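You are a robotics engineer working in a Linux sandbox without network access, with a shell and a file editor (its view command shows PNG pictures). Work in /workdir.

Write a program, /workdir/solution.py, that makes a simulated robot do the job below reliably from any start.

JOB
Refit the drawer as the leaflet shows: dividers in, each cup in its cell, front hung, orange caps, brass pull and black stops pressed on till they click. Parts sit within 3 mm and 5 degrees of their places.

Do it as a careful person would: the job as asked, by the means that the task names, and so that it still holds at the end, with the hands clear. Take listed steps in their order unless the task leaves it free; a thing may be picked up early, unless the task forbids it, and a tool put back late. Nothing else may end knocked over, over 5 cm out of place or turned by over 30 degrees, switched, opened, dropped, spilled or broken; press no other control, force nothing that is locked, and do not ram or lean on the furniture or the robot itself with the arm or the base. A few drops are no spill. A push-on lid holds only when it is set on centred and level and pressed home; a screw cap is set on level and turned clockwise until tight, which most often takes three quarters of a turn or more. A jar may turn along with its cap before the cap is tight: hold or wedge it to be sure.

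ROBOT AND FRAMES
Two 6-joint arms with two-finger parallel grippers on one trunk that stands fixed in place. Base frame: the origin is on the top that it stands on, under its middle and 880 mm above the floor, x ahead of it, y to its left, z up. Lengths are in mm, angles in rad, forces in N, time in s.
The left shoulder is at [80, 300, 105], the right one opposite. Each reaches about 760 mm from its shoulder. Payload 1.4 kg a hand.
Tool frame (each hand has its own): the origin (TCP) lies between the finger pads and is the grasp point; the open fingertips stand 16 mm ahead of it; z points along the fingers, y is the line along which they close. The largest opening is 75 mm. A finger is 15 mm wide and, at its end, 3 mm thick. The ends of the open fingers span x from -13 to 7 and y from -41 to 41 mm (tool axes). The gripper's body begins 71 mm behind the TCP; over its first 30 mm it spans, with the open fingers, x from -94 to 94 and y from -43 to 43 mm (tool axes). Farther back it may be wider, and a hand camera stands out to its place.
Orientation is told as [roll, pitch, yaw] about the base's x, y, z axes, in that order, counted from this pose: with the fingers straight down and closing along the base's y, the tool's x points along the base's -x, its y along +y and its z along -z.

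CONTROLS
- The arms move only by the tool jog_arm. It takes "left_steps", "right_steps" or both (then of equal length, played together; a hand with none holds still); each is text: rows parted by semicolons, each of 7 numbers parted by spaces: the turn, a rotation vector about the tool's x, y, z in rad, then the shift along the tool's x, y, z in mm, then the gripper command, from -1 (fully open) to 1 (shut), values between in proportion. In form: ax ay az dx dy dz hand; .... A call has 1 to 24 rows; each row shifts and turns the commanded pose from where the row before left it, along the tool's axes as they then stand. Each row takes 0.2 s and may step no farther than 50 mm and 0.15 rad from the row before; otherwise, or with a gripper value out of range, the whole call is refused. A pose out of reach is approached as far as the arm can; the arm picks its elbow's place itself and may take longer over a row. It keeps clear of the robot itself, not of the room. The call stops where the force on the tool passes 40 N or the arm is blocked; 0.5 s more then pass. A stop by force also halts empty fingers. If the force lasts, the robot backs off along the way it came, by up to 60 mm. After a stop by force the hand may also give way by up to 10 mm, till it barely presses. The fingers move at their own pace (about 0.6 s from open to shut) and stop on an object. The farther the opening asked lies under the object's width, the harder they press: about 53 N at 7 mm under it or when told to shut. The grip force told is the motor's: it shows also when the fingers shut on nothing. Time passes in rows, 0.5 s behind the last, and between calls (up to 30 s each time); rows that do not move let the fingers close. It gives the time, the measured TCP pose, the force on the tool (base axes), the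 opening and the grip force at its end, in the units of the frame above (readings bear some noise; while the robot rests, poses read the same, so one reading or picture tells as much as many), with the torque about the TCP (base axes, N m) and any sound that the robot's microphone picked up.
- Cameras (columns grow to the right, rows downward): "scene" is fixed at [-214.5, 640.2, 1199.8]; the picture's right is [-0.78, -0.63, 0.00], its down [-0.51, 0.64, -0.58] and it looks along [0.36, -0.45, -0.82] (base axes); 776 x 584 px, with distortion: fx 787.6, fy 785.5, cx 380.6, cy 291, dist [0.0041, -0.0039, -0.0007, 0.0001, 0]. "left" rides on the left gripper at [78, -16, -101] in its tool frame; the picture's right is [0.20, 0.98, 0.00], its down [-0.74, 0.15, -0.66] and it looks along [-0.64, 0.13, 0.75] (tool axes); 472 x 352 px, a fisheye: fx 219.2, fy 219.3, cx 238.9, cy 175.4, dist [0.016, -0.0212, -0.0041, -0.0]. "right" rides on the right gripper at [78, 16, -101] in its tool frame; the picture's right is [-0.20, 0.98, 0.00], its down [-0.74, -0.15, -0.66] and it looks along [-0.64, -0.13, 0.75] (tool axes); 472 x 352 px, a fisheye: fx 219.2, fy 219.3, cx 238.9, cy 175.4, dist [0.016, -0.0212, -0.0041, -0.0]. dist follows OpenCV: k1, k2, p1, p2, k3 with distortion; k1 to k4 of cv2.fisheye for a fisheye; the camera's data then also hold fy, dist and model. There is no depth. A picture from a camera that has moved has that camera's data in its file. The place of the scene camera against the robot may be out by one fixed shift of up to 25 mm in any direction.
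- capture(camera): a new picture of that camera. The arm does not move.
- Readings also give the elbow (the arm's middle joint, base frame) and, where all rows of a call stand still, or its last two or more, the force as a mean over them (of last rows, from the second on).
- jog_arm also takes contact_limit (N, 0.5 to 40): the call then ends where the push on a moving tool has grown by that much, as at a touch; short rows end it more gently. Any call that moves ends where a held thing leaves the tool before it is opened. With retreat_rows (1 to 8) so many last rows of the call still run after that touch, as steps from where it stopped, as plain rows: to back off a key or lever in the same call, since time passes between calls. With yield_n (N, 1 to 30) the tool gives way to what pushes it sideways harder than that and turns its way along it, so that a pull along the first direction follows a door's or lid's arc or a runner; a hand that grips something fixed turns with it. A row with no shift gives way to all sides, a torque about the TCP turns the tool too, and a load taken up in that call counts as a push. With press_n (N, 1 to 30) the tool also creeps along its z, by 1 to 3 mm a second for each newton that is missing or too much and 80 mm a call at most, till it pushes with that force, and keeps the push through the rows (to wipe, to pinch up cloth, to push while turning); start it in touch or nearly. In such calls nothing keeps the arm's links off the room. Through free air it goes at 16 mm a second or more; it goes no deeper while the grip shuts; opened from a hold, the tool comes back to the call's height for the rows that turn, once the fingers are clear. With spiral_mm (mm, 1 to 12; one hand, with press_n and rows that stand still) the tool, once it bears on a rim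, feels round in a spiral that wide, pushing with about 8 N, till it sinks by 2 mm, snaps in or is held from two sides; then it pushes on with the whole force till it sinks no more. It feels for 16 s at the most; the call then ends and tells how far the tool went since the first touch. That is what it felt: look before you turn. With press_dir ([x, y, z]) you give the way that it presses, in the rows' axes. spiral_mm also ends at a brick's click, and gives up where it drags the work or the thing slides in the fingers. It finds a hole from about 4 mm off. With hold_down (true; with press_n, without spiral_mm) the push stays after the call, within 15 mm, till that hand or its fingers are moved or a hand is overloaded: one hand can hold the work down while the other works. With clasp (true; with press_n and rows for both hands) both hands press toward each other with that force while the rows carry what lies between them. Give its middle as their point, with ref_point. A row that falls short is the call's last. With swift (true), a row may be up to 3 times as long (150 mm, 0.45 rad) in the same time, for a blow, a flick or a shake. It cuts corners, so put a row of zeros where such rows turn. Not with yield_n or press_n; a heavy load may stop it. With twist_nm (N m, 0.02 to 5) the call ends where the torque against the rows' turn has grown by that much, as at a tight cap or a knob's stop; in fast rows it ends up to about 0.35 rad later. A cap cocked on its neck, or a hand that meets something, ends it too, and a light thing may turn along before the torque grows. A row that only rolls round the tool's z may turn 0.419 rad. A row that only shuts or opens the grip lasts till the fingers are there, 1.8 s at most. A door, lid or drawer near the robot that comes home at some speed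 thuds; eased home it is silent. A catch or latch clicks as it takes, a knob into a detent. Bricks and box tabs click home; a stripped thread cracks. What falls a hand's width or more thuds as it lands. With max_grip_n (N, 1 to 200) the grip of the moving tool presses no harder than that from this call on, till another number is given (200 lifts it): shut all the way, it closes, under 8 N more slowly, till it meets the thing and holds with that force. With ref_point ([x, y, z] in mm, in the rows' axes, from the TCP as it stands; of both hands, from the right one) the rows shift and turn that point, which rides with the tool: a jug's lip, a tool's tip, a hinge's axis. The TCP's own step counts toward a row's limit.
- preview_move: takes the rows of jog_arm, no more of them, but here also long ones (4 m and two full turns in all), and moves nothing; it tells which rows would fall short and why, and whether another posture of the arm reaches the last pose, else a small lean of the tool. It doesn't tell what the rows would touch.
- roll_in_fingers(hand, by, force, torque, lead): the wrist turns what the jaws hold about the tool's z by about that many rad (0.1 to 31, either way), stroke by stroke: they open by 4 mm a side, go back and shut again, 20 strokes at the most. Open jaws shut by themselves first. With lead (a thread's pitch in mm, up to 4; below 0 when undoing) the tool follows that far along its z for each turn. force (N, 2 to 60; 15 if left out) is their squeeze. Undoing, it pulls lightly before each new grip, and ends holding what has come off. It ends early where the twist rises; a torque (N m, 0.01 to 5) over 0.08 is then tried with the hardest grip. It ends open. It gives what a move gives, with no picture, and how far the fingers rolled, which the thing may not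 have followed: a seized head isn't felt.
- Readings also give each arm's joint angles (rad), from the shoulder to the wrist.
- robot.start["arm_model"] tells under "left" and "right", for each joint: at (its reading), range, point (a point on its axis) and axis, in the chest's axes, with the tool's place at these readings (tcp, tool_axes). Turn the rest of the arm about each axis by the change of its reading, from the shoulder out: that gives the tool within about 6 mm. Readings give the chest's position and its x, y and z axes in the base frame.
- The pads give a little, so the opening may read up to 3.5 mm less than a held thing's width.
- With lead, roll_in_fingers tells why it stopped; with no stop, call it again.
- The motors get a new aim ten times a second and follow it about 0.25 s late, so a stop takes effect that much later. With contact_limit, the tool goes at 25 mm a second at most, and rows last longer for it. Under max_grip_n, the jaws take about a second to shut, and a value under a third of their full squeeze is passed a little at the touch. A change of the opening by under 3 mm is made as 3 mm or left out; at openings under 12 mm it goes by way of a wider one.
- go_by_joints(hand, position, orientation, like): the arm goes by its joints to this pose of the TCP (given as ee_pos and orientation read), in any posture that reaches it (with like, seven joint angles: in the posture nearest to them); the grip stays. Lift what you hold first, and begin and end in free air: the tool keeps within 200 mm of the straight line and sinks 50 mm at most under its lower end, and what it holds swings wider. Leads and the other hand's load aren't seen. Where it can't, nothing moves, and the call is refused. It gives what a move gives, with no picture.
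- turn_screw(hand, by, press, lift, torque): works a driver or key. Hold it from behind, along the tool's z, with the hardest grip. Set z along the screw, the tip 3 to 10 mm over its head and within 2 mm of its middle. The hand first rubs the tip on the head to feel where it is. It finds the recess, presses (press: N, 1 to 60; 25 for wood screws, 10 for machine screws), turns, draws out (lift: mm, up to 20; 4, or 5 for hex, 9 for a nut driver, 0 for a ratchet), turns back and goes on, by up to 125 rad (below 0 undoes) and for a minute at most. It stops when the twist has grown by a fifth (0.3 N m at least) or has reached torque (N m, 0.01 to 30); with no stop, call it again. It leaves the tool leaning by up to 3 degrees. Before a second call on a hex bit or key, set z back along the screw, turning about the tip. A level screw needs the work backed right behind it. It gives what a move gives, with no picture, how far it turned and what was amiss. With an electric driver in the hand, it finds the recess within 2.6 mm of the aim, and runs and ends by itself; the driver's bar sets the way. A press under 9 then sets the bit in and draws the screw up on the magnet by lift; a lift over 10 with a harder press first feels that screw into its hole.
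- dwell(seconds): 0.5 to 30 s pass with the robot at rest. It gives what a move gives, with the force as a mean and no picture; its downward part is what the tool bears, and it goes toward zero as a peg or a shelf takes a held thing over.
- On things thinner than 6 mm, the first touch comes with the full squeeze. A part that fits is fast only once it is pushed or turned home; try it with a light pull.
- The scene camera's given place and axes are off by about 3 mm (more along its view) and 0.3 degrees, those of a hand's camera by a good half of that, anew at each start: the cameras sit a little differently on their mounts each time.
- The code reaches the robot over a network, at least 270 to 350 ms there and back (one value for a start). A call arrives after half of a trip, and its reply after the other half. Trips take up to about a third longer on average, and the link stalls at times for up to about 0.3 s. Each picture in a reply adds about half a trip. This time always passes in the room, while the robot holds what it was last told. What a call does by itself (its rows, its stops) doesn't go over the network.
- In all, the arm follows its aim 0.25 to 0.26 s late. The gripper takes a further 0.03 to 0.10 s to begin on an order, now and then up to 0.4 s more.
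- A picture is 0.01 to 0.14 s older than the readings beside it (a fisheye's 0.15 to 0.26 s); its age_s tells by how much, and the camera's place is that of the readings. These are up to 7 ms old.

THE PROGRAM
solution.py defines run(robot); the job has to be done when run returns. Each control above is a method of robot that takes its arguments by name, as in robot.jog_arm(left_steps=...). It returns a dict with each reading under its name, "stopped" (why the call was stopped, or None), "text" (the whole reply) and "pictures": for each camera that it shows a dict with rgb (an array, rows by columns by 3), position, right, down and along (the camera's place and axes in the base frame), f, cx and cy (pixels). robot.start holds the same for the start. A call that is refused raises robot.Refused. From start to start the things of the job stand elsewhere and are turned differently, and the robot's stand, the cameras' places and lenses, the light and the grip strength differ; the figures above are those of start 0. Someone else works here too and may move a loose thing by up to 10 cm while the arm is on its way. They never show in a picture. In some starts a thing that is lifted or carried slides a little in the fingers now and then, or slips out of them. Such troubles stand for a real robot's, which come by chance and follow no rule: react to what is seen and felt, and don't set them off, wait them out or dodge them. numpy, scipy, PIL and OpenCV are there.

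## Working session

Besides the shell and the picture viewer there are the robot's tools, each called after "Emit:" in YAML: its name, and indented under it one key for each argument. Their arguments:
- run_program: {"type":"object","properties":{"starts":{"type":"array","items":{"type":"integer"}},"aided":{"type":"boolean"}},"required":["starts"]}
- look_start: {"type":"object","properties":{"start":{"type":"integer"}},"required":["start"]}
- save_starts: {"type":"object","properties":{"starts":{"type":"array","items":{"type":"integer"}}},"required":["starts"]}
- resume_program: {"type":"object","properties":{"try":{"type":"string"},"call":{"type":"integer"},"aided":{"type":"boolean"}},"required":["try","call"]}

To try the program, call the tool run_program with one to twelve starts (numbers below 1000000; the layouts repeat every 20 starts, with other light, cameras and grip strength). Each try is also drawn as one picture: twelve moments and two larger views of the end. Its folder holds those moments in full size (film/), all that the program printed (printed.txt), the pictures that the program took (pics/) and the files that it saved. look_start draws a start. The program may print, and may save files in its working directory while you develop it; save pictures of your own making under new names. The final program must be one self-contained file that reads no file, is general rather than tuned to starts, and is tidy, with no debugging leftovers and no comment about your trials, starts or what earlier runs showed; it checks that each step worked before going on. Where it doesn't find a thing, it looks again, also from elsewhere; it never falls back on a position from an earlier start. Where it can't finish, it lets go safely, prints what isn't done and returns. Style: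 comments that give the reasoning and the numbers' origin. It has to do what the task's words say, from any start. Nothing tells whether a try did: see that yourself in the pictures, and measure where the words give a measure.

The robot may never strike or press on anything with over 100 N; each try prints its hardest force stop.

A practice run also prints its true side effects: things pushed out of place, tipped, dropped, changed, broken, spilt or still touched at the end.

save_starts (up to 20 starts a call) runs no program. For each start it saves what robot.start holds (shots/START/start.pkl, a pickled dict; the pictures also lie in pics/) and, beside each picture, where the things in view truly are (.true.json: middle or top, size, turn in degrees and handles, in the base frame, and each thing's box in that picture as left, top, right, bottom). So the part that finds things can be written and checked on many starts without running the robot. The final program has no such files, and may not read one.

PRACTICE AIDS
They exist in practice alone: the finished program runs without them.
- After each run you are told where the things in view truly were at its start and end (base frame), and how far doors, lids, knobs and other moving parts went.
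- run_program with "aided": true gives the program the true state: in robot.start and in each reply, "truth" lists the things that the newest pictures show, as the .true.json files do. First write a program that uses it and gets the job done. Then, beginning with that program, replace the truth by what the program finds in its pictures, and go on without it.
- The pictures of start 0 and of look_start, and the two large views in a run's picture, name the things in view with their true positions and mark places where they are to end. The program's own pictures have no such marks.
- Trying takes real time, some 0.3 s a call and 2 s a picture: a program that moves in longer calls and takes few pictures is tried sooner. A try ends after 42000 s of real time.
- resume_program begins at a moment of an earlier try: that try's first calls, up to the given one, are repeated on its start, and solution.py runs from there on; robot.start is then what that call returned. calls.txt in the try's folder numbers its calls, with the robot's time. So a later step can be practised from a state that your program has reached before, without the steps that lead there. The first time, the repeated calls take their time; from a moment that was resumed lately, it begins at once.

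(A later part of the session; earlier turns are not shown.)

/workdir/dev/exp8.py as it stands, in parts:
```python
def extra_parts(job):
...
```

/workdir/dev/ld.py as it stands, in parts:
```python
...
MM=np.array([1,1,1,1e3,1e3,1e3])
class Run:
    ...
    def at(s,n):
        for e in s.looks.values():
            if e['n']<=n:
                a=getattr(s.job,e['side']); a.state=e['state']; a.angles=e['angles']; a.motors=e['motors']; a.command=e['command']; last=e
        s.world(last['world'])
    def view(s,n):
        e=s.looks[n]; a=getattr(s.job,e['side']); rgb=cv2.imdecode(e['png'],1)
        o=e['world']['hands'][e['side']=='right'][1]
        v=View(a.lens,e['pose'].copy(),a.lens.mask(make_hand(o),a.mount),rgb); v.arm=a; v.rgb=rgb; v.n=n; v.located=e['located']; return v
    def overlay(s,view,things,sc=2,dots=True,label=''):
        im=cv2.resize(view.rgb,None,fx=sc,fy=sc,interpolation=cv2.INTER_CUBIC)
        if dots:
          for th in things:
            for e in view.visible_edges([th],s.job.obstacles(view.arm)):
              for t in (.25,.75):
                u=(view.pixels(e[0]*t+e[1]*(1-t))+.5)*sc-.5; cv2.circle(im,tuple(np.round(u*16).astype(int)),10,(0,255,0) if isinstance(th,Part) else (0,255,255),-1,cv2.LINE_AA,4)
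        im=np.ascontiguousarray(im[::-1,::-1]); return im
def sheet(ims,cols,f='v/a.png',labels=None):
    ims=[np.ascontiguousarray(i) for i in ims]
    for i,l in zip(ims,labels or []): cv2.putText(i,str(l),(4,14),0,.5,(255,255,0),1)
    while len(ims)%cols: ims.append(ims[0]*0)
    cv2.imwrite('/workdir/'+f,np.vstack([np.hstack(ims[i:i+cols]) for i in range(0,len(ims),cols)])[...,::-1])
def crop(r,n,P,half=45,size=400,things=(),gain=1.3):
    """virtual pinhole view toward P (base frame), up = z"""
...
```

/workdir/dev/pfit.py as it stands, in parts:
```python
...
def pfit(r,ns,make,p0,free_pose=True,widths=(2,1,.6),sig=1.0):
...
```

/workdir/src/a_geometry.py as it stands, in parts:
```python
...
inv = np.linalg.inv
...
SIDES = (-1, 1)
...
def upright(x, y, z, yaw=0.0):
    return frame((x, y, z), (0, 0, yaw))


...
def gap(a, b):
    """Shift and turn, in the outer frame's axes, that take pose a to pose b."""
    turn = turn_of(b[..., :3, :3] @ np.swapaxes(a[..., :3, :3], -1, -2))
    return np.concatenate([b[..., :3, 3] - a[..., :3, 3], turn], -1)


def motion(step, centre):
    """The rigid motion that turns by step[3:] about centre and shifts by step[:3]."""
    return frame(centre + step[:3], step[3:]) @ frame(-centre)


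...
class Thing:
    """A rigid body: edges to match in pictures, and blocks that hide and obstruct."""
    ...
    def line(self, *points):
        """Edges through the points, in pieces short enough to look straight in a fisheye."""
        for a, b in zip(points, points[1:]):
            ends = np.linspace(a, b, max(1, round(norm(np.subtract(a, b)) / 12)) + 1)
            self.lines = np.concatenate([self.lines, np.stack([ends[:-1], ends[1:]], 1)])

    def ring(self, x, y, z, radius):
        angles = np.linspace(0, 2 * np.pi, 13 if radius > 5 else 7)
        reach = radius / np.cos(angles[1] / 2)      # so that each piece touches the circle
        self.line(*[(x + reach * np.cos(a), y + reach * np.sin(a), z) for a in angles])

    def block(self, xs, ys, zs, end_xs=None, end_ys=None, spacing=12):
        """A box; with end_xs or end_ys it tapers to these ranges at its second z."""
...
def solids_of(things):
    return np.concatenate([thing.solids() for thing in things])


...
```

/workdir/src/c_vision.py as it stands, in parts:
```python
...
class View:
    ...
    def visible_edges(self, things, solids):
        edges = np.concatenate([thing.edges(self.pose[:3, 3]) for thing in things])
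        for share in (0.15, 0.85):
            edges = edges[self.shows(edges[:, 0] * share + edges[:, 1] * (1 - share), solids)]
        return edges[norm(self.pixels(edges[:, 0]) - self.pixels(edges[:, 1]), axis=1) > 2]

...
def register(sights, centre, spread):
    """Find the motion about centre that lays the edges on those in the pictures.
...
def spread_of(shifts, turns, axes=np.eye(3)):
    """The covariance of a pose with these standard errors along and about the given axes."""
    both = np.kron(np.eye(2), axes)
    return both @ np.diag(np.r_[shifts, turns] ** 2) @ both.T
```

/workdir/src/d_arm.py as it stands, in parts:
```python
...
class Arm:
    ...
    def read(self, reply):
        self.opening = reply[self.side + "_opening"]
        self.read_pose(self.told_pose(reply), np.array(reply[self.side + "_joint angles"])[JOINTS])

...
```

View /workdir/v/a.png

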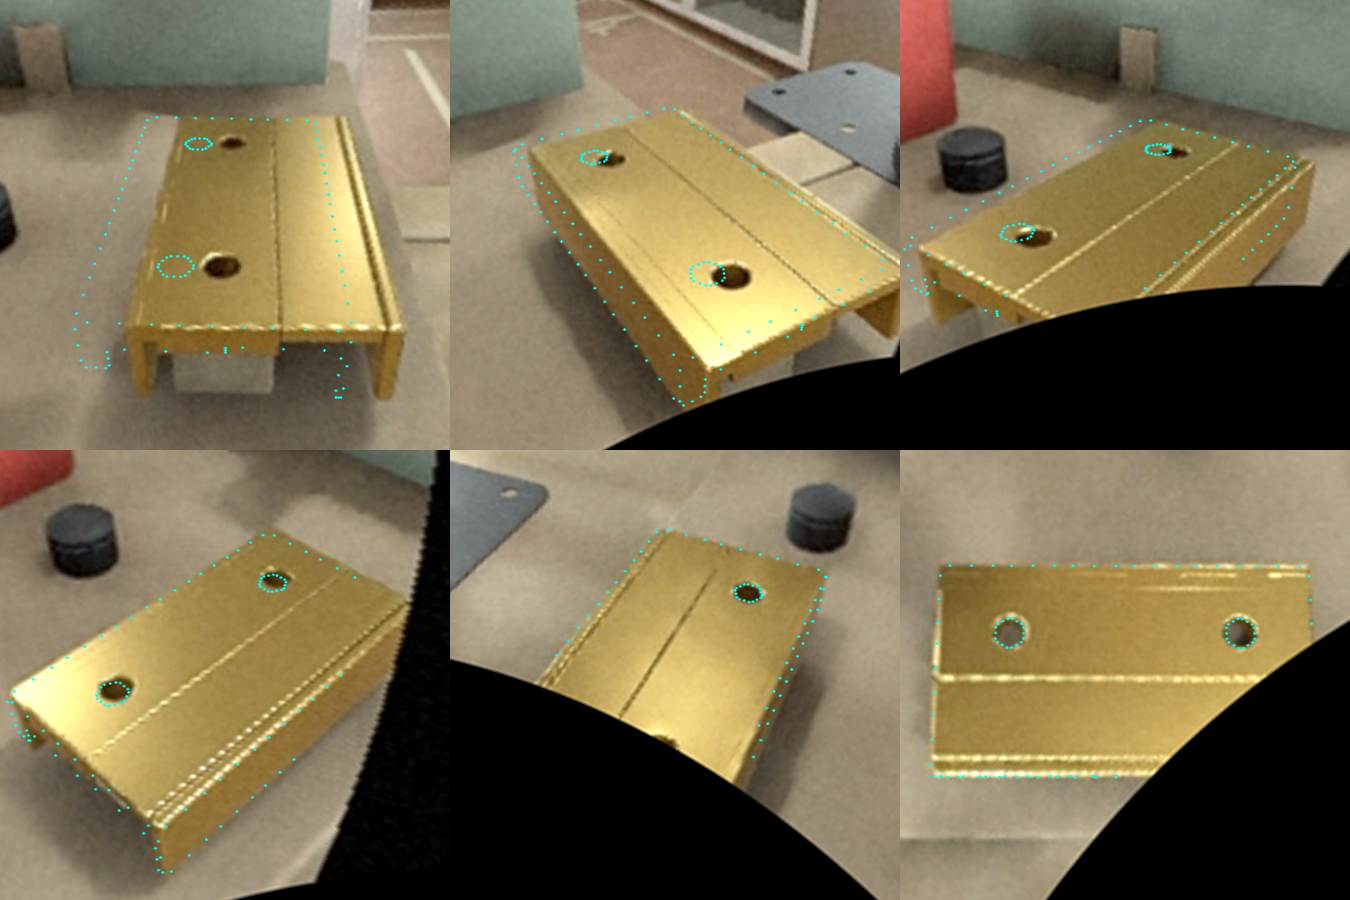

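```bash
cd /workdir && grep " look " runs/015_start0/printed.txt | cut -c1-120 | head -30; cat > dev/t.py <<'E'
exec(open('/workdir/dev/ld.py').read())
r=Run('015'); ims=[]
for n in (36,40,44,74):
    r.at(n); ims.append(cv2.resize(r.overlay(r.view(n),r.job.fixed),None,fx=.75,fy=.75,interpolation=cv2.INTER_AREA))
sheet(ims,2)
E
python3 dev/t.py
```

```text
[4 8s] look l [0.52] 1 innov [  4.12  -1.86   0.27   6.57 -13.15 -19.94]
[7 13s] look l [0.6] 1 innov [ 0.47  0.11 -1.1  10.12  3.57  3.56]
[10 18s] look l [0.49] 1 innov [-0.58 -0.25  1.05 -8.55 -0.42  6.7 ]
[14 27s] look l [0.46] 1 innov [ 0.48 -0.47  0.04 -2.37 -0.62 -3.42]
[18 36s] look r [0.53] 1 innov [ 6.38 -2.24 -0.22 12.17  3.73 51.28]
[21 42s] look r [0.61] 1 innov [  2.55   5.59  -2.56 -15.75 -11.    -5.75]
[24 47s] look r [0.64] 1 innov [-3.1   0.6   4.01 19.36 -8.58 -2.55]
[28 56s] look r [0.51] 1 innov [ 0.25  0.88 -0.58 -1.01  1.85  4.76]
[36 73s] look r [0.7] 1 innov [-6.37 -0.07 -1.48 -7.53 27.24  0.28]
[40 79s] look r [0.42] 1 innov [ 3.53  0.84 -0.02  3.97 -6.03 -0.24]
[44 87s] look r [0.53] 1 innov [  0.73  -0.04  -0.75   5.21 -19.35  -5.07]
[48 94s] look r [0.49] 1 innov [  3.27   1.13   0.01  -0.38 -15.45   2.82]
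[52 104s] look r [0.28, 0.36] 2 innov [  0.39   1.17  -1.22 -10.33   5.75   2.55]
[57 118s] look r [0.45] 1 innov [-2.65  0.04 -0.02  3.12  7.17  1.53]
[61 126s] look r [0.54] 1 innov [-0.55 -0.07 -0.63 -6.87  1.88 -4.25]
[66 137s] look r [0.06, 0.02, 0.43] 3 innov [  3.55   0.6    0.51  -2.36 -13.76   0.57]
[70 146s] look r [0.57] 1 innov [-0.53  0.18 -0.    3.01  3.84  0.27]
[74 155s] look r [0.0, 0.0, 0.0] 7 innov [-0.51  0.25 -0.16  0.45  2.66  1.46]
[79 167s] look r [0.48] 1 innov [ 0.57  0.24  0.02 -3.17 -1.62 -2.49]
[83 176s] look r [0.5] 1 innov [-0.23  1.4   0.92  5.65  3.26 -2.12]
[87 185s] look r [0.0, 0.0, 0.0] 7 innov [ 0.03 -0.58 -0.17 -3.81  1.32 -0.14]
[91 195s] look r [0.33, 0.15, 0.49] 3 innov [ 0.72  0.46  0.71  5.47 -3.74 -2.46]
[96 206s] look r [0.0, 0.0, 0.0] 7 innov [-0.18  0.17 -0.82  0.21  3.15  3.79]
[100 215s] look r [0.5] 1 innov [ 0.22  1.49  0.44  3.99  0.92 -1.14]
[105 229s] look r [0.6] 1 innov [ 1.98  1.3   0.72  3.35 -8.83  0.72]
[109 238s] look r [0.61] 1 innov [-0.43 -0.69 -0.49 -5.98  2.33  0.05]
[113 244s] look r [0.46] 1 innov [-0.   -0.05  0.48  2.23  2.45  1.76]
[118 258s] look r [0.47] 1 innov [ 2.08  0.3  -0.87 -1.42 -1.28 -4.02]
[123 271s] look r [0.5] 1 innov [-0.72 -0.51 -0.41  0.76  6.98  1.5 ]
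[135 289s] look l [0.57] 1 innov [-1.3   0.94 -0.4   1.18  6.09  0.36]
```

View /workdir/v/a.png

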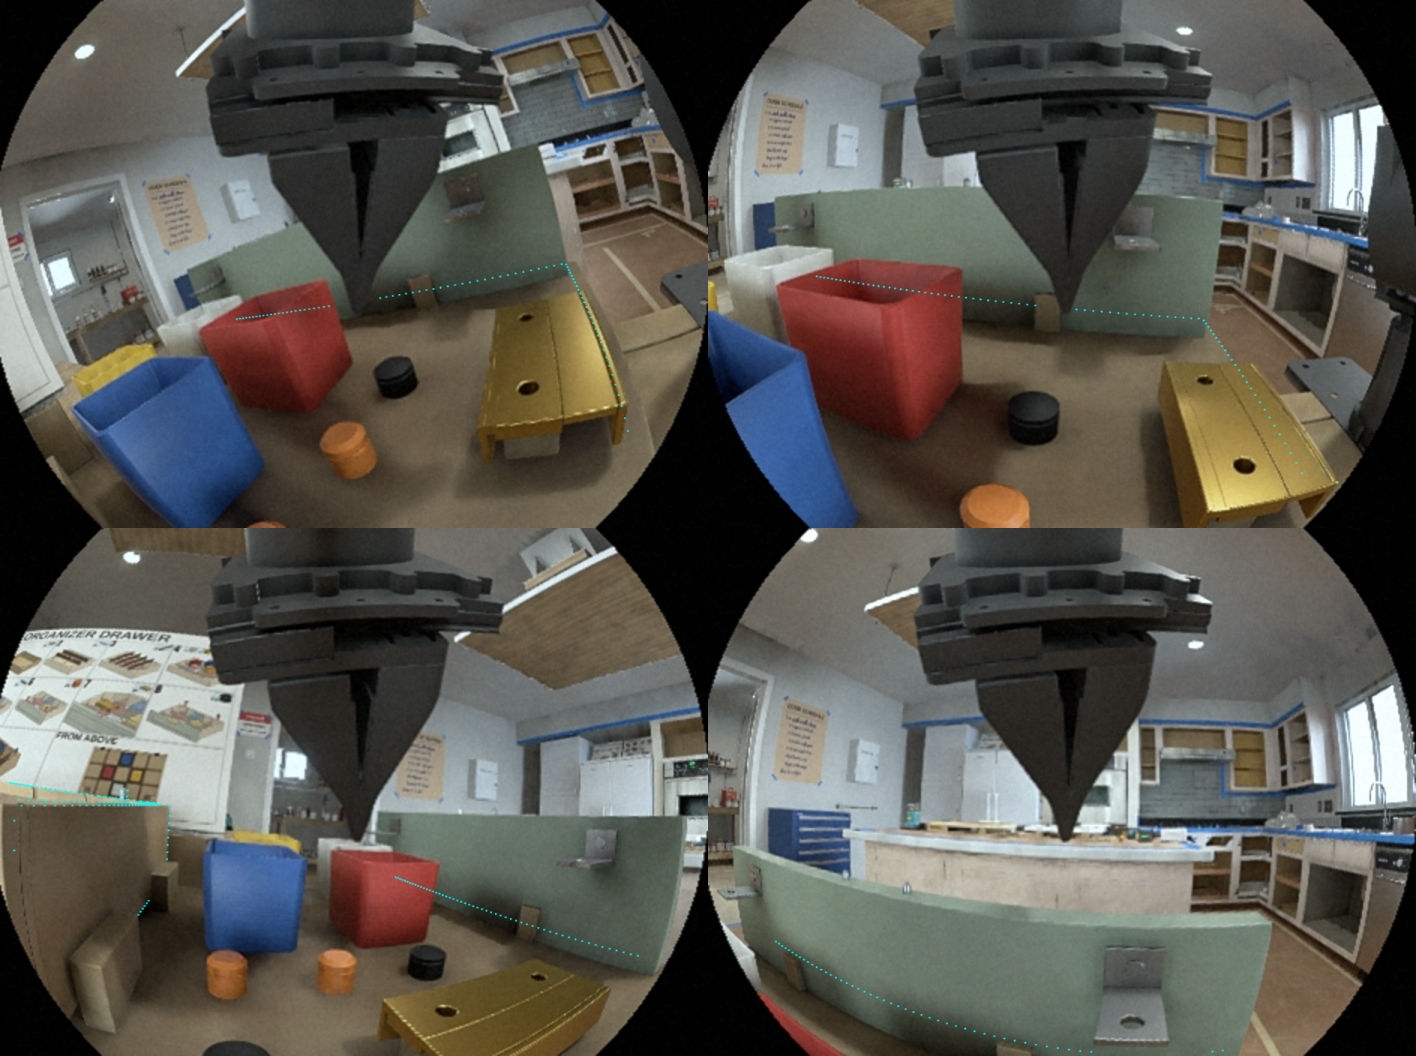

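```bash
cd /workdir && cat > dev/t.py <<'E'
exec(open('/workdir/dev/ld.py').read()); exec(open('/workdir/dev/pfit.py').read()); exec(open('/workdir/dev/exp8.py').read())
r=Run('015'); extra_parts(r.job); job=r.job
def cup(p,X=315,Y=-309):
    x,y,top,wall,fx,fy,bx,by,zb,rad=p
    t=Thing('c'); t.block((-x,x),(-y,y),(8,50))
    for a,b,z in ((x,y,top),(x-wall,y-wall,top),(fx,fy,0)):
        for s in SIDES:
            t.line((-22,s*b,z),(22,s*b,z)); t.line((s*a,-20,z),(s*a,20,z))
    for i,j in itertools.product(SIDES,SIDES):
        t.posts.append(((x-rad)*i,(y-rad)*j,(36,50),rad)); t.posts.append(((bx-rad)*i,(by-rad)*j,(8,20),rad))
    t.pose=upright(X-297,Y,16); return t
def pull(p):
    x0,x1,w,top,zf,zb,zt,zp,tf,tb,hx,hy,hr,xs=p
    t=Thing('p'); t.block((x0,x1),(-w,w),(zt,top)); t.block((x0,x0+tf),(-w,w),(zf,top)); t.block((x1-tb,x1),(-w,w),(zb,top)); t.block((xs,x1),(-w,w),(zp,top))
    prof=[(x0,top),(x0,zf),(x0+tf,zf),(x0+tf,zt),(xs,zt),(xs,zp),(x1-tb,zp),(x1-tb,zb),(x1,zb),(x1,top),(x0,top)]
    for s in SIDES:
        t.line(*[(x,s*w,z) for x,z in prof]); t.ring(hx,s*hy,top,hr)
    for x,z in ((x0,top),(x0,zf),(x1,top),(x1,zb)): t.line((x,-w,z),(x,w,z))
    t.pose=upright(-297,-292,0); return t
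pp=[163,203.5,36,36.7,23,23,33.7,31.5,3,3,190,22,2.5,181]
job.parts[-1]=pull(pp)
def reloc(n,sp=spread_of([4]*3,[.02]*3)):
    r.at(n); v=r.view(n); p0=v.pose.copy(); th=job.fixed+job.parts; sol=solids_of(th)
    for k in range(2):
        step,_,fit=register([(v,v.visible_edges(th,sol))],v.pose[:3,3],sp/(1+8*k)); v.pose=inv(motion(step,v.pose[:3,3]))@v.pose
    r.looks[n]['pose']=v.pose; return fit,gap(p0,v.pose)*MM
NS=[18,21,24,28,36,40,44,48,52,57,61,66,70,74,79,83,87,91,96,100]
for n in NS: print(n,*reloc(n))
pickle.dump({n:r.looks[n]['pose'] for n in NS},open('dev/poses15.pkl','wb'))
p,s,f=pfit(r,[36,40,44,48,52,57,61],pull,pp); print(p,s,f,sep='\n')
for X,Y,ns in ((315,-309,[24,28,36,40,48,91]),(315,-227,[18,24,28,36,44,66])):
    pc,s,f=pfit(r,ns,lambda p:cup(p,X,Y),[30,26,52,2.5,28,24,29.5,25.5,0,3]); print(pc,s,f)
sheet([crop(r,n,(183,-292,30),45,400,[pull(p)]) for n in (36,40,44)]+[crop(r,n,(315,-309,42),50,400,[cup(pc)]) for n in (24,36,40)]+[crop(r,n,(214,-380,75),40,400,[job.parts[-2]]) for n in (74,79,83)],3)
E
python3 dev/t.py
```

```text
18 0.5039881646651428 [-1.26  1.08  0.75 -6.09 -4.25 -1.83]
21 0.5675214152023486 [ 0.45 -0.27  0.21  0.92  2.97  0.45]
24 0.5174103109346335 [ 2.04  1.21 -2.02 -3.35 -0.68 -0.26]
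28 0.523772067983502 [ 0.45  1.66  0.89 -6.27  1.74 -0.56]
36 0.43992951026590366 [  5.13  -0.64   0.97   7.08 -26.27   2.49]
40 0.3843081893620729 [  0.49  -3.23   0.18  -6.04 -11.8    4.1 ]
44 0.43862177639404604 [ 4.02 -0.94 -0.26  0.23 -2.27  6.65]
48 0.4510262578618708 [ 0.65  0.35 -0.51  2.89  1.94  0.61]
52 0.47717790612903166 [ 1.85 -2.12  1.7   7.73 -3.83 -1.22]
57 0.4050622065759684 [-0.54  0.03  2.15 -6.92  3.61 -1.07]
61 0.4850951123841673 [-1.16 -0.04 -1.34  0.96 -6.59 -1.77]
66 0.446660859463641 [-1.25 -1.82 -0.07  7.25  5.11 11.74]
70 0.44097008105924584 [ 1.49 -0.35  1.66 10.56  4.93 -0.35]
74 0.5237280989373282 [ 3.43  0.08  0.99  7.36 -5.63 -0.42]
79 0.4792476752890822 [ 0.12  0.12 -1.4   4.91  0.25  0.28]
83 0.4843426116060254 [ 0.78  1.01  0.63 -3.09  4.34 -0.02]
87 0.5164123902178837 [ -0.31  -2.37   0.56   7.43 -19.71  18.96]
91 0.4497835906008302 [  2.71   0.13  -0.55  -6.33 -14.78   4.42]
96 0.5147549798060328 [  2.85   0.25   1.92  -0.87 -10.02   2.02]
100 0.4531515281080742 [  5.12   2.32   1.67 -24.58   0.29  -2.2 ]
[162.89 202.72  35.99  37.33  22.67  21.41  34.8   32.07   2.55   2.49 189.43  21.9    2.59 180.41]
[0.07 0.06 0.07 0.05 0.33 0.29 0.3  0.19 0.25 0.26 0.11 0.11 0.08 0.34]
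0.5830474966770455
[28.3  24.09 51.66  0.22 27.37 23.21 29.59 24.93  0.    1.51] [0.13 0.11 0.05 0.14 0.17 0.18 0.31 0.26 2.   0.23] 0.5481287722645196
[30.56 26.54 51.87  2.72 27.17 23.2  29.5  25.5   0.    4.13] [0.12 0.1  0.07 0.12 0.27 0.61 2.   2.   2.   1.67] 0.600494499619113
```

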